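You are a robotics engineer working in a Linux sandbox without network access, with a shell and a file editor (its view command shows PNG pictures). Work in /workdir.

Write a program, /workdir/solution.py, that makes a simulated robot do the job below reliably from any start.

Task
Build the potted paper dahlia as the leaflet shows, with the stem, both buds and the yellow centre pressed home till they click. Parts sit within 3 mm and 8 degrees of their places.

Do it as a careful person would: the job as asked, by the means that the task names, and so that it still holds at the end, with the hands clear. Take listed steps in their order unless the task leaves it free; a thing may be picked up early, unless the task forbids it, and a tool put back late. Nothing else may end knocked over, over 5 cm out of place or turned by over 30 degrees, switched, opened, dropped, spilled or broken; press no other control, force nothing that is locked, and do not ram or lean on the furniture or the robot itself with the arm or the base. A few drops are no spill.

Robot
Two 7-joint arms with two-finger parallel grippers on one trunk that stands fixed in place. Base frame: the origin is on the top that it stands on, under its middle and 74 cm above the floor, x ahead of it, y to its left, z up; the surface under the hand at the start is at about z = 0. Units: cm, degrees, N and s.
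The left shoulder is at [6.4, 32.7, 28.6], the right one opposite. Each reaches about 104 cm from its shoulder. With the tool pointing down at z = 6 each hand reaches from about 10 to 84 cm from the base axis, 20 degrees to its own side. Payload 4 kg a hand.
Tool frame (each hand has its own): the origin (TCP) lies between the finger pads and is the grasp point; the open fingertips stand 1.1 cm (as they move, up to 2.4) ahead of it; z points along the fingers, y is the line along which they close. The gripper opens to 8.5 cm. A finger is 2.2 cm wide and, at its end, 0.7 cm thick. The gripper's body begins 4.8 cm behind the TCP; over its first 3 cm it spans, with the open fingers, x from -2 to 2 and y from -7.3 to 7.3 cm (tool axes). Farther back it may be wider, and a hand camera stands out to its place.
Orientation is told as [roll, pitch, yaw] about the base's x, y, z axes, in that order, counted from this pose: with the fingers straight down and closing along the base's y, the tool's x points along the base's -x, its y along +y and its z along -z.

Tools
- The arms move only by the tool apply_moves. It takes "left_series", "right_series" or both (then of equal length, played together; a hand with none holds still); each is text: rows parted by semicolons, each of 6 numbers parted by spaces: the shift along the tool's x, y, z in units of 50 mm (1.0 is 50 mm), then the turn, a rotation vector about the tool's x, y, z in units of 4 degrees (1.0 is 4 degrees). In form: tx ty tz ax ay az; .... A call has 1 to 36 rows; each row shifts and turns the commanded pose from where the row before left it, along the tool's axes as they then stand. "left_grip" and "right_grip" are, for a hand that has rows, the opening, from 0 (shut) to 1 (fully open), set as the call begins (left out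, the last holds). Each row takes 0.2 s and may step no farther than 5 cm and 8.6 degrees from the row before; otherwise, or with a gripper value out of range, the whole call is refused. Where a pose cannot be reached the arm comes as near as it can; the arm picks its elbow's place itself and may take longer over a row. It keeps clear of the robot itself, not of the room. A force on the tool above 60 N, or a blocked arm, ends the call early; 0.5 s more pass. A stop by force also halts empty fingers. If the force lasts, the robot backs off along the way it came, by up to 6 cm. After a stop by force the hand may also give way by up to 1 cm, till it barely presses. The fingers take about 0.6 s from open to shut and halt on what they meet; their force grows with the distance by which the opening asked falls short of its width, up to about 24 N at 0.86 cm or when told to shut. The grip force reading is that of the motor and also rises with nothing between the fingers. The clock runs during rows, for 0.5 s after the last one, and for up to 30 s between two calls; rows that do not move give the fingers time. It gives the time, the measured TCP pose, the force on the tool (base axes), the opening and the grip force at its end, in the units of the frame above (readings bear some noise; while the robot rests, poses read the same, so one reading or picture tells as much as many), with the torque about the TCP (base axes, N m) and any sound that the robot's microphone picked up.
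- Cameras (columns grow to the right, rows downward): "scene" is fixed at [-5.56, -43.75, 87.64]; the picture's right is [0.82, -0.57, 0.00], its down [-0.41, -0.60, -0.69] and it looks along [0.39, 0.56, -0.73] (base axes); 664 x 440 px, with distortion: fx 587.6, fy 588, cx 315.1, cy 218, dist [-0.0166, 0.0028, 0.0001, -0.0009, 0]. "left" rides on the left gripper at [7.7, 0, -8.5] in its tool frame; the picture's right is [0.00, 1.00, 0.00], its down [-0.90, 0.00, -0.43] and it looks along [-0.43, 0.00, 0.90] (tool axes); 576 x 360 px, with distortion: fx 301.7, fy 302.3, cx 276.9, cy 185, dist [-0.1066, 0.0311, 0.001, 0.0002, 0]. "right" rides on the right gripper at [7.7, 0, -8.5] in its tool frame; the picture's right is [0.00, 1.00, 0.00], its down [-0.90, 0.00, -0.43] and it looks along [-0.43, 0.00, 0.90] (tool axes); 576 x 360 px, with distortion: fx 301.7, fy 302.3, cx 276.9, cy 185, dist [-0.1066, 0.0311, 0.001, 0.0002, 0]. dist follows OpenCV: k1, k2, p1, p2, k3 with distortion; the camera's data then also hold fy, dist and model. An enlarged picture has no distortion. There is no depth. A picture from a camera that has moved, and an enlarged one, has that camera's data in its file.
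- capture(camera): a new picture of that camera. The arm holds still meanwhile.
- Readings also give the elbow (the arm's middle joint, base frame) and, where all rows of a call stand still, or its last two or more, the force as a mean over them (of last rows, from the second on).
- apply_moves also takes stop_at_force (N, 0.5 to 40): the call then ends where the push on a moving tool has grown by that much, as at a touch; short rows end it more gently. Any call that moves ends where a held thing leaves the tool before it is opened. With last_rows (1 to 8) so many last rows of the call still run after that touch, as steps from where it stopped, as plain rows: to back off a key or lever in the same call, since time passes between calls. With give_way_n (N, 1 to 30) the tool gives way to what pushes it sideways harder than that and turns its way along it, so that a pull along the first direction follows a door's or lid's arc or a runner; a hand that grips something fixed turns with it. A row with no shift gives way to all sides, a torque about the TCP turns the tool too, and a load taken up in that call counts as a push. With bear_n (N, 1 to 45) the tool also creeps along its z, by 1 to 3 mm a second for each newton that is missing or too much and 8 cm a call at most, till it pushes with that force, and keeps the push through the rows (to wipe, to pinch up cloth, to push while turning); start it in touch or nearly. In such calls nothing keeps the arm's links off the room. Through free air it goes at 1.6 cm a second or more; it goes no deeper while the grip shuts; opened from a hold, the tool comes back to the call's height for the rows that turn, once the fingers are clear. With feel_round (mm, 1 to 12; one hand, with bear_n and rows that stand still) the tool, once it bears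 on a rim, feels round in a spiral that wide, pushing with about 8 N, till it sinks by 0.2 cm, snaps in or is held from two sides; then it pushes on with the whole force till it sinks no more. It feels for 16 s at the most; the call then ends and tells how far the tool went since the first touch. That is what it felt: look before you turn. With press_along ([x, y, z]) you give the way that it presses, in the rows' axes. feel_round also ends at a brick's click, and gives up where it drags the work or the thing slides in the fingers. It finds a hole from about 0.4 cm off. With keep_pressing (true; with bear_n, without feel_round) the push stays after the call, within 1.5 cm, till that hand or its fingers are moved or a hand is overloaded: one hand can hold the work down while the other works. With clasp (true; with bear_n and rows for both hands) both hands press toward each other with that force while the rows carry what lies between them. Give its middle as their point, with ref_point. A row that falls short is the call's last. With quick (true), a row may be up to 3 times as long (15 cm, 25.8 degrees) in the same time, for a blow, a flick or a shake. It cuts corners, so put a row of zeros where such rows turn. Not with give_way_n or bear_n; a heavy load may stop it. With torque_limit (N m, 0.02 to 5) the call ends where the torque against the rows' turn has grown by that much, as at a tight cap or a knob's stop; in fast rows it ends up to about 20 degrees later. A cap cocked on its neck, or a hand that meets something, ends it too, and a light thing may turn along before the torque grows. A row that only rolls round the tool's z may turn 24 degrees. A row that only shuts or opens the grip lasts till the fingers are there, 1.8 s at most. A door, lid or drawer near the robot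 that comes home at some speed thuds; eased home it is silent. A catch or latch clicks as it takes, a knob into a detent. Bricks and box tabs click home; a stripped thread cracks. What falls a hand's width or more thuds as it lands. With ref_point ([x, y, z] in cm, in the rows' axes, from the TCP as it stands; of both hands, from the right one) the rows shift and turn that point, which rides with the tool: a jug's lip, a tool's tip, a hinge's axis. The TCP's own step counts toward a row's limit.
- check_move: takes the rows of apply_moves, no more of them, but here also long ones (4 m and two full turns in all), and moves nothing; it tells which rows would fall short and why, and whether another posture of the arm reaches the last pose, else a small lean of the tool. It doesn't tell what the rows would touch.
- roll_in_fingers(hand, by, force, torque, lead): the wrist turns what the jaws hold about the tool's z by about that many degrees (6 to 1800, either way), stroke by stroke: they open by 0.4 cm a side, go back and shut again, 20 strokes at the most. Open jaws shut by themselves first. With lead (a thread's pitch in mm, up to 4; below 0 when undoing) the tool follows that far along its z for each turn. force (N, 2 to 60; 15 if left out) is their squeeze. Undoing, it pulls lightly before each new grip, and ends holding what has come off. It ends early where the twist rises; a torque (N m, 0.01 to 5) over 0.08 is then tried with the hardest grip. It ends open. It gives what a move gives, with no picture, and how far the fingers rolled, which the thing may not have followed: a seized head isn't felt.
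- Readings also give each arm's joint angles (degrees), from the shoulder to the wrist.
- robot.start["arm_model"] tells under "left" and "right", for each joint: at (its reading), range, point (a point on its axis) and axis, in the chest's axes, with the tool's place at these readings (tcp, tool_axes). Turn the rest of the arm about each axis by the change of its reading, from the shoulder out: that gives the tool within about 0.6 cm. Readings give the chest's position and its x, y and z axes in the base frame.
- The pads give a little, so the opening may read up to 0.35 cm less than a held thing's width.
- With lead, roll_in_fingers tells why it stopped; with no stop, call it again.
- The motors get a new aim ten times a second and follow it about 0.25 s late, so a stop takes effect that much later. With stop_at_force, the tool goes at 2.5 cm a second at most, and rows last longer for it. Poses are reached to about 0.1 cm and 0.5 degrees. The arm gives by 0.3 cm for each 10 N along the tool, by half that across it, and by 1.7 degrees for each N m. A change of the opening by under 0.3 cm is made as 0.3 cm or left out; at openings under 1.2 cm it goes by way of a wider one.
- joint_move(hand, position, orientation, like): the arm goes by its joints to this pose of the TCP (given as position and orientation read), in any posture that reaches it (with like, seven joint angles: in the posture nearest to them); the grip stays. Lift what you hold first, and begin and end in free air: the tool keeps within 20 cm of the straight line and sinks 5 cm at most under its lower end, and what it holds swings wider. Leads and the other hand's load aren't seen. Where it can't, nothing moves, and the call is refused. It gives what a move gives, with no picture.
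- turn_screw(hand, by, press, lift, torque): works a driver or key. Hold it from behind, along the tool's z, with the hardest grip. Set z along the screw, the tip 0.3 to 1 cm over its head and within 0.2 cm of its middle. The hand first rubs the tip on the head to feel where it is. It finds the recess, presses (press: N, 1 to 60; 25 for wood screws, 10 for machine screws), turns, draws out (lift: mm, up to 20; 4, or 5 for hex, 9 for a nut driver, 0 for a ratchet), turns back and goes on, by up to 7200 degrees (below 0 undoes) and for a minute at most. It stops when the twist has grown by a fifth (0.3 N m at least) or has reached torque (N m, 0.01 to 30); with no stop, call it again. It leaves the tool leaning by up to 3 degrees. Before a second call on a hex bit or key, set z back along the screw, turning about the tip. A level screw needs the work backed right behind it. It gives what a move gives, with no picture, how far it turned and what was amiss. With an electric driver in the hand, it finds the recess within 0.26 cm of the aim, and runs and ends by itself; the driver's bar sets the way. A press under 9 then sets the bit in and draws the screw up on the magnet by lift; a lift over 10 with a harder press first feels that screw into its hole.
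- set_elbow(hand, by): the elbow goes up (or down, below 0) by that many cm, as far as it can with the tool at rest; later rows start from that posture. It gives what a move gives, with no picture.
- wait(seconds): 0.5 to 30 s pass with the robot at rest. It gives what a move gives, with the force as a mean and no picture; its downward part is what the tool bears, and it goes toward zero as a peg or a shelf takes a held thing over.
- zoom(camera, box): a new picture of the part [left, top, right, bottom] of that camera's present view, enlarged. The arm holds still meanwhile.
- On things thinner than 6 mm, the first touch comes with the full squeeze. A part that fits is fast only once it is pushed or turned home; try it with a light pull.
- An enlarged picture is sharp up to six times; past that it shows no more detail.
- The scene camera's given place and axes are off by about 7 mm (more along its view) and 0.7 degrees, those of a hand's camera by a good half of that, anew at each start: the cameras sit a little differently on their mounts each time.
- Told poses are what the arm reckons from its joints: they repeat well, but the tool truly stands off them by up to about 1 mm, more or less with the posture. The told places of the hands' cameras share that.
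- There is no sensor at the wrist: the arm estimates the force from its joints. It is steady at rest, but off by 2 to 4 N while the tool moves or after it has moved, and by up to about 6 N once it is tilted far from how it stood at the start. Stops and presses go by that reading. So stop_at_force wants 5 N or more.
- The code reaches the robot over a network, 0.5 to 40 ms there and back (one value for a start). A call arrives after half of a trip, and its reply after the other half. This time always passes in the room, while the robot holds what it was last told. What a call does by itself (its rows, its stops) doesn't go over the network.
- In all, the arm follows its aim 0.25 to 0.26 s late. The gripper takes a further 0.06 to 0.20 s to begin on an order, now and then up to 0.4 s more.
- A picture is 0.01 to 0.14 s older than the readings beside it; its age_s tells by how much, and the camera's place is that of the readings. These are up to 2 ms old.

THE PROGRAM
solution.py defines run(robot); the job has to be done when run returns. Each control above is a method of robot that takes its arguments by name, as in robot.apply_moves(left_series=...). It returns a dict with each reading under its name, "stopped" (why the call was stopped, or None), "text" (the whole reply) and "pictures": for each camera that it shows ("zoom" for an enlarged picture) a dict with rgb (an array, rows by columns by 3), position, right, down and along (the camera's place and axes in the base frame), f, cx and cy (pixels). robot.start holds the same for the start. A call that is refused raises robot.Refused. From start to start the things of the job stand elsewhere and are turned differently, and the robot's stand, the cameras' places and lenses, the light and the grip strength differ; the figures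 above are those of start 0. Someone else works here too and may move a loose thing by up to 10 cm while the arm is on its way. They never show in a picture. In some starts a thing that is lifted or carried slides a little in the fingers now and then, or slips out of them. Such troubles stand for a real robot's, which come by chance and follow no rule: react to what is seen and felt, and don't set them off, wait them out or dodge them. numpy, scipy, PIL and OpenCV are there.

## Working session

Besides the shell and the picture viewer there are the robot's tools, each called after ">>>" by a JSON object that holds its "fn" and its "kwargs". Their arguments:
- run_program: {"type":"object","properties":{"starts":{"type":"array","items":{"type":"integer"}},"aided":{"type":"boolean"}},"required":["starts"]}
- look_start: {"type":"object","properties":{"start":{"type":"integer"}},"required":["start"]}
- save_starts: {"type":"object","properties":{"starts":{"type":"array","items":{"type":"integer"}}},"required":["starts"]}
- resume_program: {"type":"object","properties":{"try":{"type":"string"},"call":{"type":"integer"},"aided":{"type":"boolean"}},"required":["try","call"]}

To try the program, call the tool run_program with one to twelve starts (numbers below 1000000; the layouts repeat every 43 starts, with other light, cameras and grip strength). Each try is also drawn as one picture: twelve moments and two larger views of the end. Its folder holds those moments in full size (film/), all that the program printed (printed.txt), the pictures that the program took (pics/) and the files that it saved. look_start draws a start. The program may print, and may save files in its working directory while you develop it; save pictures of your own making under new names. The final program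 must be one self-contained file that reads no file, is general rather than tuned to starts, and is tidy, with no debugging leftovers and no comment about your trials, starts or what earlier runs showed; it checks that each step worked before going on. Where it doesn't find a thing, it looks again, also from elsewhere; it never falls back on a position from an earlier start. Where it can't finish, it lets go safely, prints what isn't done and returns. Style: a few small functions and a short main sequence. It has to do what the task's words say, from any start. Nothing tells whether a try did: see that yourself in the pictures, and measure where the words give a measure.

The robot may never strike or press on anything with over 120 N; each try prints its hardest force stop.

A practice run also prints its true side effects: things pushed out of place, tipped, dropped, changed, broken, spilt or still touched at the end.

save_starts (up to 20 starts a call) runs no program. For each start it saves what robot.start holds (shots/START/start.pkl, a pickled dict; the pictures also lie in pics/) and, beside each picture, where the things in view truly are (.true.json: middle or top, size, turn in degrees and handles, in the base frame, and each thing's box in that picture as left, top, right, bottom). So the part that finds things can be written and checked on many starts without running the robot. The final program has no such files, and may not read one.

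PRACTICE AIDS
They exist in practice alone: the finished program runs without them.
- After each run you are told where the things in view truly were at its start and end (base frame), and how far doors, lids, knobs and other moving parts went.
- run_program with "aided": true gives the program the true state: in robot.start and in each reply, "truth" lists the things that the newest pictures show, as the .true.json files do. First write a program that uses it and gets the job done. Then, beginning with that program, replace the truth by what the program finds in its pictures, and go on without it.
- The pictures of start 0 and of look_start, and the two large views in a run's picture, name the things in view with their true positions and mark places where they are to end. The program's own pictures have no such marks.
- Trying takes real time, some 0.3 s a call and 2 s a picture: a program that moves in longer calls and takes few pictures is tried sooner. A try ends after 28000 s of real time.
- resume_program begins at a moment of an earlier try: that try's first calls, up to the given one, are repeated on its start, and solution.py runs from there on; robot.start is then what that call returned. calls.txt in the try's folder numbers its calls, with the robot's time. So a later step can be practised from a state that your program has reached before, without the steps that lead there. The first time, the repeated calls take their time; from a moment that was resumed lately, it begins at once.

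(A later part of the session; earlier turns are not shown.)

```bash
cd /workdir && cat src/a_model.py src/b_plan.py
```

```text
"""Builds the potted paper dahlia: stem, two buds, four rings and the centre, in the leaflet's order.

Lengths are in cm, angles in degrees, forces in N; places are in the robot's base frame.
"""
from collections import Counter, namedtuple
from dataclasses import dataclass
from typing import NamedTuple

import cv2
import numpy as np
from scipy.optimize import least_squares
from scipy.spatial.transform import Rotation

X, Y, UP = np.eye(3)


def unit(v):
    return v / np.linalg.norm(v, axis=-1, keepdims=True)


def turn(axis, degrees):
    """Rotation matrices about one axis."""
    angles = np.radians(np.asarray(degrees, float))
    return Rotation.from_rotvec(angles.reshape(-1, 1) * axis).as_matrix().reshape(angles.shape + (3, 3))


def swing(a, b):
    """The shortest rotation that takes direction a to direction b."""
    normal = np.cross(a, b)
    size = np.linalg.norm(normal)
    return turn(normal / max(size, 1e-9), np.degrees(np.arctan2(size, a @ b)))


def frame(first, hint):
    """Axes of which the first is given and the second is as near to the hint as can be."""
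    third = unit(np.cross(first, hint))
    return np.c_[first, np.cross(third, first), third]


# ---------------------------------------------------------------- the parts

class Trouble(Exception):
    """A step did not work out."""


class Pose(NamedTuple):
    """Of a round part: the middle of its lower end, and the way to its top."""
    foot: np.ndarray
    axis: np.ndarray

    def at(self, heights):
        return self.foot + np.multiply.outer(heights, self.axis)

    def lies(self):
        return abs(self.axis[2]) < 0.6


@dataclass(eq=False)
class Grip:
    """A way for the fingers to hold a part."""
    hold: float         # this point of its axis ...
    at: np.ndarray      # ... goes to this point of the tool: one for all of the axes, or one for each
    width: float
    opening: float
    axes: np.ndarray    # the directions that its axis may have in the tool, the best first
    frail: bool = False
    sink: float = 0     # so much deeper the fingertips feel for the paper round a short hub

    def poses(self):
        """The poses that the part may have in the tool."""
        return [Pose(foot, axis) for foot, axis in zip(self.at - self.hold * self.axes, self.axes)]

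    def release(self):
        return max(self.width + 0.6, 2.4)


@dataclass(eq=False)
class Kind:
    """A kind of part: its size, the height of its foot when home, and the grips to build it in or just to move it."""
    name: str
    length: float
    radius: float
    seat: float
    grips: tuple = ()
    spare_grips: tuple = ()


def leaning(*degrees):
    return turn(Y, degrees) @ -UP


def by_hub(end, depth, leans=(0, -16, 16, -24, -32, -40)):
    """The fingertips reach so deep over one end of a ring's hub; when they lean, their lower corners do."""
    tips = np.outer(np.sign(leans), 0.85 * X) + (0, 0, 2.37)
    return Grip(end, tips + depth * leaning(*leans), 1.8, 2.35, leaning(*leans) * (1 if end else -1), sink=0.5)


def by_head(*leans):
    """The pads take the head of a lying bud, the nearer to their lower corners the more they lean over the table."""
    at = np.outer(np.array(leans) - 79 * np.sign(leans), X / 100) + (0, 0, 1.55)
    return Grip(5.25, at, 2.45, 3.6, leaning(*leans), True)


ACROSS = leaning(-79, 79, -65, 65, -95, 95, -55, 55, -110, 110, -45, 45, -125, 125)
LENGTHWISE = np.array([(0, 0.9945, -0.105), (0, -0.9945, -0.105)])
BY_STUB = by_hub(0, 0.25, (0, 16, 24, -24))  # for a ring that lies upside down
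POT = Kind("pot", 7.5, 5.65, 0)
STEM = Kind("stem", 15.8, 0.9, 5.4, (Grip(12.3, (0, 0, 0), 0.6, 4.0, leaning(0, 8, -8, 16, -16)),
                                     Grip(6.0, (-0.4, 0, 1.85), 1.0, 3.0, leaning(50, 40, 60))),
            (Grip(6.0, (0, 0, 1.75), 1.0, 3.0, ACROSS),))
BUD = Kind("bud", 6.3, 1.25, 5.7, (by_head(-68, -76, -60, 50, 40, 32, 24, 60),),
           (Grip(5.25, (0, 0, 1.55), 2.45, 3.6, ACROSS, True), Grip(2.9, (0, 0, 1.85), 1.0, 2.2, ACROSS[:6]),
            Grip(3.15, (0.6, 0, 1.2), 6.15, 7.4, LENGTHWISE, True)))
LEAF = Kind("leaf ring", 1.3, 8.2, 14.5, (by_hub(1.3, 0.75),))
LARGE = Kind("large ring", 2.7, 7.4, 15.8, (by_hub(1.4, 0.62),))
MEDIUM = Kind("medium ring", 3.2, 5.3, 17.2, (by_hub(1.4, 0.5),))
SMALL = Kind("small ring", 3.2, 2.6, 18.6,
             (Grip(1.4, (0, 0, 1.9), 4.95, 6.2, leaning(0, -8, 8, -16, -24, -32, -40), True),))
CENTRE = Kind("centre", 2.8, 1.1, 20.0, (Grip(2.2, (-0.5, 0, 1.75), 2.2, 3.4, leaning(-70, -78, -62)),),
              (Grip(1.8, (0, 0, 1.75), 2.2, 3.4, ACROSS), Grip(1.4, (0.3, 0, 1.6), 2.8, 4.0, LENGTHWISE)))
ORDER = STEM, BUD, BUD, LEAF, LARGE, MEDIUM, SMALL, CENTRE
RINGS = LEAF, LARGE, MEDIUM, SMALL
SOCKET_PITCH = 3.0
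DOWEL_TOP = STEM.seat + STEM.length


# ---------------------------------------------------------------- choosing a hand and a posture

UPPER_ARM, FOREARM, WRIST = 42.08, 31.44, 30.95
JOINT_LOW = np.array([-175, -126, -175, 8, -175, 5, -175])
JOINT_HIGH = np.array([175, 126, 175, 145, 175, 117, 175])
SWIVELS = np.arange(-45.0, 46, 15)
CRUISE = 39.0  # height of the tool on long ways
PARK = np.array([22.0, 58.0, 40.0])
CAMERA = np.array([7.7, 0, -8.5]), turn(Y, -25.5) @ turn(UP, 90)  # its place and axes on the tool, as built
# Balls (x, y, z, radius) that cover the gripper's body, its camera and the wrist, in the tool's axes.
HAND_BALLS = np.array([[0, 0, -6.6, 2.2], [0, 4.6, -6, 2.2], [0, -4.6, -6, 2.2], [0, 0, -11, 4.2],
                       [7.2, 0, -10, 2.8], [5.3, 3, -14.5, 2.8], [5.3, -3, -14.5, 2.8], [-3.5, 0, -10, 2.7],
                       [0, 0, -16, 4.6], [0, 0, -21, 4.6], [0, 0, -26, 4.8], [0, 0, -31, 5.2]])
# Obstacles are posts, that is upright cylinders (x, y, radius, bottom, top). These are the mast and the pedestals.
ROBOT_POSTS = [(0, 0, 4.5, 0, 12), (-7, 0, 5, 0, 70), (6, 33, 4.8, 0, 35), (6, -33, 4.8, 0, 35)]
TABLE_POST = (0, 0, 500, -50, 0)
Visit = namedtuple("Visit", "cost side path axes joints")  # the path runs from cruising height down to the pose
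Grasp = namedtuple("Grasp", "cost grip held visit")        # held is the part's pose in the tool's axes


def by_cost(plan):
    return plan.cost


def shoulder(side):
    return np.array([6.0, 33.0 * side, 28.58])


def arm_postures(side, position, axes, swivel):
    """Joint angles for poses of the tool and a swivel of the elbow, and the elbow's place."""
    w = position - WRIST * axes[..., 2] - shoulder(side)
    bend = np.arccos(np.clip(((w ** 2).sum(-1) - UPPER_ARM ** 2 - FOREARM ** 2) / (2 * UPPER_ARM * FOREARM), -1, 1))
    roll = np.radians(swivel) * side + 0 * bend
    out, on = FOREARM * np.sin(bend), UPPER_ARM + FOREARM * np.cos(bend)
    reach = np.sqrt(np.maximum(w[..., 0] ** 2 + w[..., 1] ** 2 - (out * np.sin(roll)) ** 2, 0))
    pitch = np.degrees(np.arctan2(reach, w[..., 2]) - np.arctan2(out * np.cos(roll), on))
    yaw = np.degrees(np.arctan2(w[..., 1], w[..., 0]) - np.arctan2(out * np.sin(roll), reach))
    roll, bend = np.degrees(roll), np.where(reach > 10, np.degrees(bend), 0)
    upper = turn(UP, yaw) @ turn(Y, pitch)
    m = np.swapaxes(upper @ turn(UP, roll) @ turn(Y, bend), -1, -2) @ axes @ np.diag([-1.0, -1.0, 1.0])
    wrist = np.degrees([side * np.arctan2(m[..., 1, 2], m[..., 0, 2]), np.arccos(np.clip(m[..., 2, 2], -1, 1)),
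                        side * np.arctan2(m[..., 2, 1], -m[..., 2, 0])])
    return np.stack([-side * yaw, pitch, side * roll, bend, *wrist], -1), shoulder(side) + UPPER_ARM * upper[..., 2]


def tool_at(side, joints):
    """The pose of the tool at these joint angles."""
    yaw, pitch, roll, bend, *wrist = joints * (-side, 1, side, 1, side, 1, side)
    upper = turn(UP, yaw) @ turn(Y, pitch)
    fore = upper @ turn(UP, roll) @ turn(Y, bend)
    axes = fore @ turn(UP, wrist[0]) @ turn(Y, wrist[1]) @ turn(UP, wrist[2] + 180)
    return shoulder(side) + UPPER_ARM * upper[:, 2] + FOREARM * fore[:, 2] + WRIST * axes[:, 2], axes


def fingertip(gap):
    """How far the fingertips stand ahead of the tool's origin."""
    return np.sqrt(5.715 ** 2 - (gap / 2 - 0.5) ** 2) - 3.33


def finger_balls(gap):
    """Balls that cover both fingers at this opening, and the space between them."""
    one = np.array([[0.7, 0.35, -0.4, 0.4], [-0.7, 0.35, -0.4, 0.4], [0, 0.6, -2.0, 0.9], [0, 1.2, -3.7, 1.3],
                    [0, 2.0, -5.5, 1.8]]) + [0, gap / 2, fingertip(gap), 0]
    return np.r_[one, one * [1, -1, 1, 1], one[2:4] * [1, 0, 1, 1]]


def load_balls(kind, held):
    """Balls that cover a held part and the camera's line of sight to its foot."""
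    if kind in RINGS:
        rim = turn(held.axis, np.arange(0, 360, 30)) @ unit(np.cross(held.axis, X))
        return np.c_[held.at(1) + rim * (kind.radius - 1), np.full(12, 0.7)]
    centres = np.r_[held.at(np.linspace(0.5, kind.length - 1, 4)), np.linspace(held.foot, CAMERA[0], 9)[1:-2]]
    return np.c_[centres, np.full(10, 0.7)]


def clearance(centres, radii, posts):
    """The free room round each ball."""
    x, y, radius, bottom, top = np.array(posts, np.float32).T
    centres = centres.astype(np.float32)[..., None]
    across = np.hypot(centres[..., 0, :] - x, centres[..., 1, :] - y) - radius
    along = np.maximum(bottom - centres[..., 2, :], centres[..., 2, :] - top)
    outside = np.hypot(np.maximum(across, 0), np.maximum(along, 0))
    return (outside + np.minimum(np.maximum(across, along), 0)).min(-1) - radii


def ways_down(side, position, axes, way, height):
    """Paths from cruising height down to poses of the tool: along `way`, but kept within easy reach higher up."""
    low = position[:, 2:]
    rises = np.linspace(np.maximum(height - low, 11), 10 + 0 * low, 4)
    upper = position + way / way[..., 2:] * rises
    wrist = upper - WRIST * axes[..., 2] - shoulder(side)
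    reach, rise = np.linalg.norm(wrist[..., :2], axis=-1, keepdims=True), np.minimum(wrist[..., 2:], 55)
    farthest = np.sqrt(69.0 ** 2 - rise ** 2) - np.maximum(rise - 38, 0)
    easy = np.clip(reach, np.linspace(27, 0, 4)[:, None, None], farthest)
    upper[:3] += (wrist * [1, 1, 0] * (easy / reach - 1))[:3]
    return np.stack([*upper, position + 4 * way, position], 1)


def best_visit(side, paths, axes, gap, posts, load):
    """The path that keeps the joints farthest from their limits and the hand farthest from the obstacles."""
    joints, elbow = arm_postures(side, paths[:, None], axes[:, None, None], SWIVELS[:, None])
    margin = np.minimum(joints - JOINT_LOW, JOINT_HIGH - joints).min((-1, -2))
    twist = np.abs(np.diff(joints, axis=-2)).max((-1, -2))

    def placed(balls, places=paths):
        return places[:, :, None] + np.einsum("nij,kj->nki", axes, balls[:, :3])[:, None], balls[:, 3]

    robot = ROBOT_POSTS + [(6, -33 * side, 6.5, 28, 75), (PARK[0], -PARK[1] * side, 11, 35, 80)]  # with the other arm
    posts = [TABLE_POST] + robot + posts
    centres, radii = placed(HAND_BALLS)
    upper_arm = shoulder(side) + (elbow - shoulder(side))[..., None, :] * np.linspace(0.15, 0.75, 4)[:, None]
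    wrist = centres[:, None, :, -1]
    room = np.linalg.norm(centres[:, None, :, 3:, None] - upper_arm[..., None, :, :], axis=-1) - radii[3:, None] - 5
    room = np.minimum(room.min((-1, -2, -3)), clearance(centres, radii, posts).min((-1, -2))[:, None])
    room = np.minimum(room, clearance(np.linspace(elbow, wrist, 4)[:-1], 5, robot).min((0, -1)))
    swept = np.concatenate([*np.linspace(paths[:, :-2], paths[:, 1:-1], 3, endpoint=False), paths[:, -2:]], 1)
    tight = np.minimum(clearance(*placed(finger_balls(gap), swept), posts).min((-1, -2)),
                       clearance(*placed(load, swept[:, :-1]), posts).min((-1, -2)) / 2)
    cost = (np.maximum(22 - margin, 0) ** 2 / 60 + np.abs(SWIVELS) / 30 + np.maximum(twist - 30, 0) / 5
            + np.maximum(3 - room, 0) ** 2 + 20 * np.maximum(0.3 - tight, 0)[:, None]
            + np.maximum(-wrist[..., 0].min(-1) - 3, 0) ** 2 / 12)
    cost[(margin < 3) | (room < 0.3) | (tight < -0.1)[:, None]] = np.inf
    i, j = np.unravel_index(cost.argmin(), cost.shape)
    return Visit(cost[i, j], side, paths[i], axes[i], joints[i, j, 0])


def plan_visit(side, kind, gap, held, pose, posts):
    """The best way, of all round the part's axis, for one hand to have a part, held so, at a pose."""
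    if pose.lies():
        axes = turn(pose.axis, [0, -10, 10] * 2) @ frame(pose.axis, -UP) @ frame(held.axis, UP - X / 99).T
        ways = unit(np.r_[0.2 * UP - axes[:3, :, 2], UP - axes[:3, :, 2] * (kind in RINGS)])
    else:
        axes = turn(pose.axis, np.arange(0, 360, 15)) @ frame(pose.axis, X) @ frame(held.axis, Y).T
        ways = np.tile(pose.axis * np.sign(pose.axis[2]), (len(axes), 1))
        if kind in RINGS and pose.foot[2] < 6 and held.axis[0]:  # aslant, a ring comes out from under the flower
            axes, ways = np.r_[axes, axes], np.r_[ways, -axes[:, :, 2]]
    paths = ways_down(side, pose.foot - axes @ held.foot, axes, ways, CRUISE + 6 * (kind is STEM))
    return best_visit(side, paths, axes, gap, posts, load_balls(kind, held))


def plan_grasps(kind, grips, pose, posts):
    """Every way to take a part with one of these grips."""
    for side in (1, -1):
        for grip in grips:
            for rank, held in enumerate(grip.poses(), 4 * grips.index(grip)):
                visit = plan_visit(side, kind, grip.opening, held, pose, posts)
                if np.isfinite(visit.cost):
                    yield Grasp(visit.cost + 1.2 * rank, grip, held, visit)


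def plan_transfer(kind, grasps, goals, posts):
    """The best of these grasps for bringing the part to one of the goals with the same hand, at the whole cost."""
    best = Grasp(np.inf, None, None, None)
    for grasp in sorted(grasps, key=by_cost):
        if grasp.cost < best.cost:
            side, gap = grasp.visit.side, grasp.grip.release()
            visits = [plan_visit(side, kind, gap, grasp.held, goal, posts) for goal in goals]
            best = min(best, grasp._replace(cost=grasp.cost + min(visits, key=by_cost).cost), key=by_cost)
    return best


def part_posts(kind, pose):
    if pose.lies():
        return [(x, y, kind.radius, 0, z + kind.radius) for x, y, z in pose.at(np.arange(0.8, kind.length, 1.3))]
    return [(*pose.foot[:2], kind.radius, *sorted(pose.at([0, kind.length])[:, 2]))]


def block_posts(centre, along):
    return [(*(centre + s * along + t * np.cross(UP, along))[:2], 1.1, 0, 2.8)
            for s in np.linspace(-8.2, 8.2, 14) for t in (-1.15, 1.15)]


def leaflet_posts(middle, back):
    """The leaflet stands on an edge with this middle and leans back."""
    return [(*(middle + s * np.cross(UP, back) + depth * back)[:2], 1.8, 0, min(2 * depth - 1, 26.5))
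            for depth in (1.8, 4, 6.5, 9, 11.5, 14) for s in np.linspace(-19.8, 19.8, 15)]
```

```bash
cd /workdir && cat src/f_bench.py src/g_steps.py
```

```text
# ---------------------------------------------------------------- keeping track of the table

# Places to look from: the hand's side, x, y towards that side, and the way its camera faces. The first four see it all.
LOOKOUTS = [(side, x, y, yaw) for group in ([(34, 8, 90), (34, 40, 90)], [(34, 36, -90), (40, 16, 180), (22, 20, 0)],
                                            [(42, 50, 180), (22, 50, 0), (48, 12, 90), (20, 22, 90)])
            for side in (1, -1) for x, y, yaw in group]
GOOD_MATCH = 0.28
SPINS = {CENTRE: range(0, 360, 40), STEM: (0, 180)}  # their colours don't tell which way these lie


@dataclass(eq=False)
class Part:
    kind: Kind
    pose: Pose


def outline(kind, pose):
    """Two points between which a part's fitted edges lie."""
    return pose.at([1.3, 1.3] if kind in RINGS else [0, min(kind.length, 11)])


def measure(hand, kind, guess, slack, spins=(0,), rise=0.04):
    """The pose of a part that rests within about `slack` of a guess, from an enlarged picture; and how well it fits."""
    if kind in RINGS and guess.axis[2] < 0.99999:  # it has fallen
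        face = other_end(kind, guess) if guess.axis[2] > 0 else guess
        face, match = fit_face(hand.look(face.foot, 1.4 + 3 * slack), face, 1.5 * slack, 14 * slack)
        return other_end(kind, face) if guess.axis[2] > 0 else face, match
    ends = outline(kind, guess)
    view, middle = hand.look(ends, 1.4 + 2 * slack), ends.mean(0)
    free = freedoms([slack * X, slack * Y, rise * UP], [30 * slack * UP])
    guesses = [Pose(middle + spin @ (guess.foot - middle), spin @ guess.axis) for spin in turn(UP, spins)]
    return max((fit_round(view, SHAPES[kind], pose, middle, free) for pose in guesses), key=lambda found: found[1])


class Bench:
    """The two hands, and what is known of the things on the table."""

    def __init__(self, robot):
        self.hands = {side: Hand(robot, side) for side in (1, -1)}
        self.done = 0               # so many parts are built in
        self.loose = []             # the other parts, as far as they have been seen
        self.pot = self.row = None  # the pot's middle, and the direction of its row of sockets
        self.pot_seen = False       # since stock was last taken
        self.sockets = {1, -1}      # the side sockets that are free
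        self.leaflet, self.block = [], []
        self.suspects = set()       # the rings that may have fallen
        self.tried = Counter()      # how often each hand has tried each grasp for the part in turn

    def seats(self, kind):
        return [Pose(self.pot + SOCKET_PITCH * n * self.row + kind.seat * UP, UP)
                for n in (self.sockets if kind is BUD else [0])]

    def posts(self, done, without=None):
        """The obstacles as they stand once so many parts are built in."""
        posts = self.leaflet + self.block
        for part in self.loose:
            if part is not without and part.kind in ORDER[done:]:
                posts += part_posts(part.kind, part.pose)
        if self.pot is not None:
            posts += part_posts(POT, Pose(self.pot, UP))
            for kind in set(ORDER[:done]):
                places = [n for n in (1, -1) if done > 2 or n not in self.sockets] if kind is BUD else [0]
                for n in places:
                    posts += part_posts(kind, Pose(self.pot + SOCKET_PITCH * n * self.row + kind.seat * UP, UP))
        return posts

    def posts_at_seat(self, kind, done, without=None):
        """The same, less the flower for the parts that go on top of it."""
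        return [post for post in self.posts(done, without) if kind in (STEM, BUD) or post[3] < 5]

    def lacks(self, kind):
        if kind is POT:
            return not self.pot_seen
        known = self.loose + [hand.load for hand in self.hands.values() if hand.load]
        return sum(part.kind is kind for part in known) < ORDER[self.done:].count(kind)

    def use(self, side):
        """A hand at cruising height, with the other one out of its way."""
        self.hands[-side].park()
        self.hands[side].rise()
        return self.hands[side]

    def scan(self, hand):
        """Looks, from where a hand is, for all that is missing."""
        view = hand.look()
        for kind in MARKS:
            for guess in sightings(view, kind, kind in self.suspects) if self.lacks(kind) else ():
                room = clearance(guess.at(np.array([1.0])), 0, ROBOT_POSTS + self.posts(self.done))[0]
                if self.lacks(kind) and (room > 0.3 or kind in (POT, STEM, *self.suspects)):
                    self.examine(hand, view, kind, guess)
        return view

    def examine(self, hand, view, kind, guess):
        """Takes note of a thing if a closer look bears out that it is of this kind."""
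        if kind is POT:
            middle, row, match = fit_pot(hand.look(guess.at(POT.length), 7), guess.foot, 0.4, np.arange(0, 180, 20))
            self.pot_seen = match > GOOD_MATCH
            if self.pot_seen and (self.pot is None or np.linalg.norm(middle - self.pot) > 1):
                self.pot, self.row = middle, row if self.row is None or row @ self.row > 0 else -row
            return
        if kind in self.suspects:
            pose, match = fit_fallen_ring(hand.look(guess.at(1.5), 3.4), kind, guess.at(1.5))
            match *= np.linalg.norm((pose.foot - self.pot)[:2]) > 1  # else it sits on the dowel
        else:
            pose, match = measure(hand, kind, guess, 0.5, SPINS.get(kind, [0]) if guess.lies() else [0])
        if match > GOOD_MATCH:
            self.loose.append(Part(kind, pose))
            if kind is STEM and not pose.lies():
                self.block = block_posts(pose.foot, fit_block(view, pose.foot))

    def look_from(self, side, x, y, yaw):
        hand = self.use(side)
        hand.travel(np.array([x, y * side, 42.0]), turn(UP, yaw * side) @ TOOL_DOWN)
        if hand.wood is None:
            hand.calibrate()
        elif hand.read("finger_gap") < FULL_GAP - 0.2:
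            hand.grip(FULL_GAP)
        return self.scan(hand)

    def survey(self):
        """Takes stock of the whole table."""
        for hand in sorted(self.hands.values(), key=lambda hand: -hand.side * hand.aim[0][1]):
            hand.park()
        self.loose, self.pot_seen = [], False
        views = [self.look_from(*lookout) for lookout in LOOKOUTS[:4]]
        self.leaflet = find_leaflet(views) or self.leaflet

    def find(self, kind):
        """Looks from one place after another till no thing of this kind is missing."""
        for side, *lookout in LOOKOUTS:
            if self.lacks(kind) and not self.hands[side].load:
                self.look_from(side, *lookout)
        if self.lacks(kind):
            self.suspects |= {kind} & set(RINGS)
            raise Trouble(f"the {kind.name} is nowhere to be seen")


# ---------------------------------------------------------------- taking, moving and building in

# A held part: the grasp, its pose in the tool when it was taken and when it was last seen, and where it lay.
Load = namedtuple("Load", "kind grasp taken held origin")


def tool_pose(axes, held, goal):
    """The pose of the tool, turned the least from `axes`, at which a part held so is at a goal."""
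    axes = swing(axes @ held.axis, goal.axis) @ axes
    return goal.foot - axes @ held.foot, axes


def check_grip(hand):
    """Measures how the part lies in the fingers: it may have shifted as they shut, and slid down since."""
    kind, grip, (position, axes) = hand.load.kind, hand.load.grasp.grip, hand.pose()
    taken, seen = (Pose(position + axes @ held.foot, axes @ held.axis) for held in (hand.load.taken, hand.load.held))
    view, pivot = hand.look(outline(kind, taken), 1.8), taken.at(grip.hold)
    pads, cocked = axes[:, 1], {CENTRE: 7, BUD: 2.5, SMALL: 2.5}.get(kind, 0.8)
    aside = np.cross(unit(taken.at(grip.hold / 2) - view.eye), pads)
    free = freedoms([0.05 * pads, (0.05 if kind is STEM else 0.15) * aside, 0.25 * UP],
                    [(1.5 if kind is STEM else 4) * pads, cocked * np.cross(pads, taken.axis)])
    slides = np.arange(0, 4, 0.5) if kind is STEM else [0, 0]
    guesses = [seen] + [Pose(taken.at(-slide * taken.axis[2]), taken.axis) for slide in slides]
    pose, match = max((fit_round(view, SHAPES[kind], guess, pivot, free) for guess in guesses), key=lambda f: f[1])
    if match < (0.18 if kind is STEM else 0.25):
        raise Trouble(f"the {kind.name} does not lie in the fingers as it should")
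    hand.load = hand.load._replace(held=Pose((pose.foot - position) @ axes, pose.axis @ axes))


def take(bench, part, grasp):
    """Takes a part from the table and lifts it to cruising height; gives the hand."""
    kind, (_, grip, held, visit) = part.kind, grasp
    bench.tried[visit.side, held.axis.tobytes()] += 1
    bench.loose.remove(part)
    hand, pose, way = bench.use(visit.side), part.pose, unit(visit.path[4] - visit.path[5])
    hand.approach(visit, grip.opening)
    for slack, least, distance in ((0.3, GOOD_MATCH, 4), (0.15, 0.22, 3)):
        pose, match = measure(hand, kind, pose, slack)
        if match < least:
            raise Trouble(f"the {kind.name} is no longer where it was")
        position, axes = tool_pose(visit.axes, held, pose)
        hand.move(position + distance * way, axes)
    if hand.touch(position + 0.8 * way, step=0.5) > 0.3 or hand.touch(position - grip.sink * way) > 0.4 + grip.sink:
        raise Trouble(f"something is in the way of the fingers at the {kind.name}")
    if hand.reply["stopped"]:
        hand.follow(hand.aim[0] + (-0.2 if grip.sink else 0.05) * way, axes, 0.5)
    gap = hand.squeeze(grip.width) if grip.frail else hand.grip(0)
    if abs(gap - grip.width + 0.1) > 0.25 + grip.width / 10 or hand.read("finger_force") < 5:
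        raise Trouble(f"the fingers missed the {kind.name}")
    held = Pose((pose.foot - hand.pose()[0]) @ axes, held.axis)
    hand.load = Load(kind, grasp, held, held, pose)
    bench.suspects |= {kind} & set(RINGS)
    hand.move(position + 4 * way, step=0.2 if grip is BY_STUB else 1.5)  # a poor hold shows while the ring is low
    hand.move(visit.path[3::-1])
    return hand


def carry(hand, goals, posts):
    """Brings the held part to 10 cm from the goal that is easiest to reach; gives that goal and the visit."""
    load = hand.load
    visits = [plan_visit(hand.side, load.kind, load.grasp.grip.release(), load.held, goal, posts) for goal in goals]
    goal, visit = min(zip(goals, visits), key=lambda plan: plan[1].cost)
    if not np.isfinite(visit.cost):
        raise Trouble(f"the {load.kind.name} can't be brought to its place as it is held")
    hand.approach(visit)
    return goal, visit


def let_go(hand):
    grip, hand.load = hand.load.grasp.grip, None
    hand.grip(grip.release())


def put_down(bench, hand, spot, visit):
    """From 10 cm above a spot, sets the held part down on the table."""
    position, axes = tool_pose(hand.aim[1], hand.load.held, spot)
    way = unit(visit.path[4] - visit.path[5])
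    hand.move(position + 4 * way, axes)
    if hand.touch(position + 0.8 * way, step=0.5) < 0.3:
        hand.touch(position - 0.1 * way)
    let_go(hand)
    hand.move(hand.aim[0] + 4 * way, step=1.5)
    hand.move(visit.path[3::-1], gap=FULL_GAP)
    bench.scan(hand)


def fresh_grasps(bench, part, grips, done):
    """The ways to take a part once so many others are in; those that have been tried in vain cost more."""
    grasps = plan_grasps(part.kind, grips, part.pose, bench.posts(done, part))
    return [g._replace(cost=g.cost + 4 * bench.tried[g.visit.side, g.held.axis.tobytes()]) for g in grasps]


def plan_part(bench, part, done):
    """The best grasp for building in a part once so many others are in."""
    kind, grasps = part.kind, fresh_grasps(bench, part, part.kind.grips, done)
    return plan_transfer(kind, grasps, bench.seats(kind), bench.posts_at_seat(kind, done, part))


def on_edge(kind, place, way):
    """The pose in which a ring stands on its rim so that, once let go, it sinks back onto its base at a place."""
    dip = np.radians(max(25 - 4.5 * kind.radius, -6))
    height = kind.radius * np.cos(dip) + (kind.length - 0.3) * np.sin(dip) + 0.7
    return Pose(place + 0.6 * kind.radius * way + height * UP, np.cos(dip) * way - np.sin(dip) * UP)


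def free_spots(bench, part):
    """Poses on open table in which to leave a part so that it could be built in, the roomiest first."""
    kind, done = part.kind, max(ORDER.index(part.kind), bench.done)
    posts = [(x, y, radius, 0, 30) for x, y, radius, _, _ in bench.posts(done, part) + bench.posts(bench.done, part)]
    places = np.stack(np.meshgrid(np.arange(22, 50, 3.0), np.arange(-39, 40, 3.0), 0), -1).reshape(-1, 3)
    room = np.minimum(clearance(places + UP, max(kind.radius, kind.length / 2), posts + ROBOT_POSTS), 7)
    room -= np.linalg.norm(places - (35, bench.pot[1] / 2, 0), axis=1) / 15
    pose = Pose(0 * UP, UP) if kind in RINGS else part.pose
    middle = pose.at(kind.length / 2) * (1, 1, 0)
    for place in places[np.argsort(-room)[:12:2]]:
        for spin in turn(UP, [0, 60, -60, 120, -120, 180] if part.pose.axis[2] < 0.6 else [0]):
            spot = Pose(place + spin @ (pose.foot - middle), spin @ pose.axis)
            if plan_part(bench, Part(kind, spot), done).cost < 19:
                yield on_edge(kind, place, spin @ X) if kind in RINGS and part.pose.axis[2] < 0 else spot


def make_room(bench):
    """Moves each part that could not be built in as it lies, when its turn comes, onto open table."""
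    for part in list(bench.loose):
        kind, posts = part.kind, bench.posts(bench.done, part)
        if kind is STEM and not part.pose.lies():
            continue
        if plan_part(bench, part, max(ORDER.index(kind), bench.done)).cost > 25:
            grips = (BY_STUB,) if kind in RINGS and part.pose.axis[2] < 0 else kind.spare_grips or kind.grips
            grasps = fresh_grasps(bench, part, grips, bench.done)
            for spot in free_spots(bench, part) if grasps else ():
                grasp = plan_transfer(kind, grasps, [spot], posts)
                if np.isfinite(grasp.cost):
                    hand = take(bench, part, grasp)
                    put_down(bench, hand, *carry(hand, [spot], posts))
                    break


def sight_seat(bench, hand, seat, mouth):
    """Measures where the socket or the dowel's tip is, from just above it; gives the seat below it.

    A held ring hides the dowel, so the hand steps aside with it where there is room.
    """
    kind = hand.load.kind
    tip, (hover, axes) = np.r_[seat.foot[:2], mouth], hand.aim
    views = [] if kind in RINGS else [hand.look(tip, 2)]
    for side in (1, -1) if kind in RINGS else ():
        place, load = tip - axes @ (6.5, 10.5 * side, 8.5), load_balls(kind, hand.load.held) + (0, 0, 0, 1)
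        path = np.array([[hover, place, place]])
        if np.isfinite(best_visit(hand.side, path, axes[None], 2, bench.posts(bench.done), load).cost):
            if hand.follow(place, axes, 3.5):
                views.append(hand.look([tip, seat.foot], 1.8))
            hand.move(hover)
    if not views:
        return seat
    shape, free = SOCKETS.get(kind) or dowel(kind.seat), freedoms([0.35 * X, 0.35 * Y])
    fits = [fit_round(view, shape, Pose(tip * (1, 1, 0), UP), tip, free) for view in views]
    places = [pose.foot for pose, match in fits if match > 0.15]
    if not places:
        raise Trouble("the pot is no longer where it was")
    return Pose(np.mean(places, 0) + kind.seat * UP, UP)


def enter(bench, hand, seat):
    """Gets the held part into its socket, or onto the dowel, and as far down as it goes freely; the stem goes home."""
    kind = hand.load.kind
    mouth = POT.length if kind in (STEM, BUD) else DOWEL_TOP
    depth = mouth - kind.seat
    play = depth - 1.5 if kind in RINGS else 0.4  # a ring that binds on the dowel slides down once it is let go
    hand.clicked = False
    for attempt, nudge in enumerate((0, 0, 0.2, -0.2)):
        position, axes = tool_pose(hand.aim[1], hand.load.held, seat)
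        hand.move(hand.aim[0], axes)
        if hand.touch(position + (depth + 3) * UP, step=0.5) > 0.5:
            raise Trouble("something is in the way above the pot")
        expected, seat = seat, sight_seat(bench, hand, seat, mouth)
        bench.pot = bench.pot + seat.foot - expected.foot
        check_grip(hand)
        position, axes = tool_pose(hand.aim[1], hand.load.held, seat)
        position += nudge * np.cross(axes[:, 1], UP)  # along the line of sight, places are the least sure
        hand.move(position + (depth + 0.6) * UP, axes, step=1.5)
        lowest = position + (depth - 1 if kind in (BUD, CENTRE) else 0) * UP
        hand.touch(lowest)
        if hand.read("position")[2] > position[2] + depth - 0.5 and attempt and kind is not BUD:
            hand.press(8, rows=3, feel_round=5)
        if hand.read("position")[2] < position[2] + depth - 0.5:
            if kind is STEM or hand.read("position")[2] > lowest[2] + 0.4:
                hand.press(30 if kind is STEM else 8)
            if hand.clicked if kind is STEM else hand.read("position")[2] < lowest[2] + play:
                return seat
        hand.move(np.r_[hand.aim[0][:2], position[2] + depth + 1.5], step=1.5)
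    raise Trouble(f"the {kind.name} does not go in")


def press_home(hand, kind, seat):
    """Presses on a part that stands in its place, with the lowest spot of the shut fingers, till it clicks."""
    axes = hand.aim[1]
    corner = -1.1 * np.clip(4 * axes[2, 0], -1, 1), 0, fingertip(0) - axes[2, 0] ** 2
    position = seat.at(kind.length) - axes @ corner
    hand.move(position + 2.5 * UP, step=1.5)
    hand.grip(0)
    hand.touch(position - 0.6 * UP)
    for force in (18, 24, 30) if hand.reply["stopped"] else ():
        hand.press(force)
        if hand.clicked:
            return hand.move(hand.aim[0] + 2 * UP, step=1.5)
    raise Trouble(f"the {kind.name} does not click home")


def fetch_and_set(bench, kind):
    """Fetches a part and sets it in its place; gives that place."""
    bench.find(kind)
    make_room(bench)
    bench.find(kind)
    plans = [(part, plan_part(bench, part, bench.done)) for part in bench.loose if part.kind is kind]
    part, grasp = min(plans, key=lambda plan: plan[1].cost)
    if not np.isfinite(grasp.cost):
        raise Trouble(f"no hand can bring the {kind.name} to its place")
    hand = take(bench, part, grasp)
    check_grip(hand)
    seat, visit = carry(hand, bench.seats(kind), bench.posts_at_seat(kind, bench.done))
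    seat = enter(bench, hand, seat)
    let_go(hand)
    if kind in (BUD, CENTRE):
        press_home(hand, kind, seat)
    else:
        hand.move(hand.aim[0] + 8 * UP, step=1.5)
    hand.move(visit.path[3::-1])
    return seat


def finish_in_place(bench, kind):
    """Looks whether a part that has left the fingers stands in its place; if so, sends it home and gives the place."""
    grip, posts = kind.grips[0], bench.posts_at_seat(kind, bench.done)
    for seat in bench.seats(kind):
        above = Pose(seat.at(3.0 * (kind is STEM)), UP)
        visit = min((plan_visit(side, kind, grip.release(), held, above, posts)
                     for held in grip.poses() for side in (1, -1)), key=lambda visit: np.floor(visit.cost / 5))
        if not np.isfinite(visit.cost):
            continue
        hand = bench.use(visit.side)
        hand.approach(visit, FULL_GAP)
        pose, match = measure(hand, kind, Pose(seat.at(0.2), UP), 0.2, rise=0.2)
        found = match > 0.22 and placements([hand.look()], marks_round(kind, UP)[:1], pose.foot[None], [0])[0].any()
        if found and kind not in RINGS:
            hand.clicked = False
            hand.grip(0)
            press_home(hand, kind, pose)
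        hand.move(visit.path[3::-1])
        if found:
            return pose
    return None


def build_in(bench, kind):
    """Builds in the next part."""
    if bench.pot is None:
        bench.find(POT)
    seat = bench.tried and bench.lacks(kind) and finish_in_place(bench, kind) or fetch_and_set(bench, kind)
    bench.sockets.discard(round((seat.foot - bench.pot) @ bench.row / SOCKET_PITCH))
    bench.done += 1
    bench.tried.clear()


def clear_hands(bench):
    """Puts back what a hand still holds, and lifts both hands clear."""
    for hand in bench.hands.values():
        if hand.load:
            hand.approach(hand.load.grasp.visit)
            put_down(bench, hand, hand.load.origin, hand.load.grasp.visit)
        elif hand.aim[0][2] < CRUISE - 11:
            hand.grip(np.clip(hand.read("finger_gap") + 0.7, 2.4, FULL_GAP))
        hand.rise()


def persist(bench, kind):
    """Builds in a part, taking stock anew after each mishap; false if it can't be done."""
    for attempt in range(10):
        bench.suspects |= {kind} & set(RINGS if attempt > 1 else ())
        try:
            if attempt or not bench.done:
                clear_hands(bench)
                bench.survey()
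            build_in(bench, kind)
            return True
        except Trouble as trouble:
            print(trouble)
    return False


def withdraw(bench):
    """Leaves both hands empty and out of the way; a part that can't be put back is let down where it is."""
    for attempt in range(4):
        try:
            for hand in bench.hands.values():
                if hand.load and attempt > 1:
                    hand.touch(hand.aim[0] * (1, 1, 0), step=0.5)
                    let_go(hand)
            clear_hands(bench)
            for hand in bench.hands.values():
                hand.park()
            return
        except Trouble as trouble:
            print(trouble)


def run(robot):
    bench = Bench(robot)
    for kind in ORDER:
        if not persist(bench, kind):
            print("not built in:", ", ".join(left.name for left in ORDER[bench.done:]))
            break
    withdraw(bench)
```

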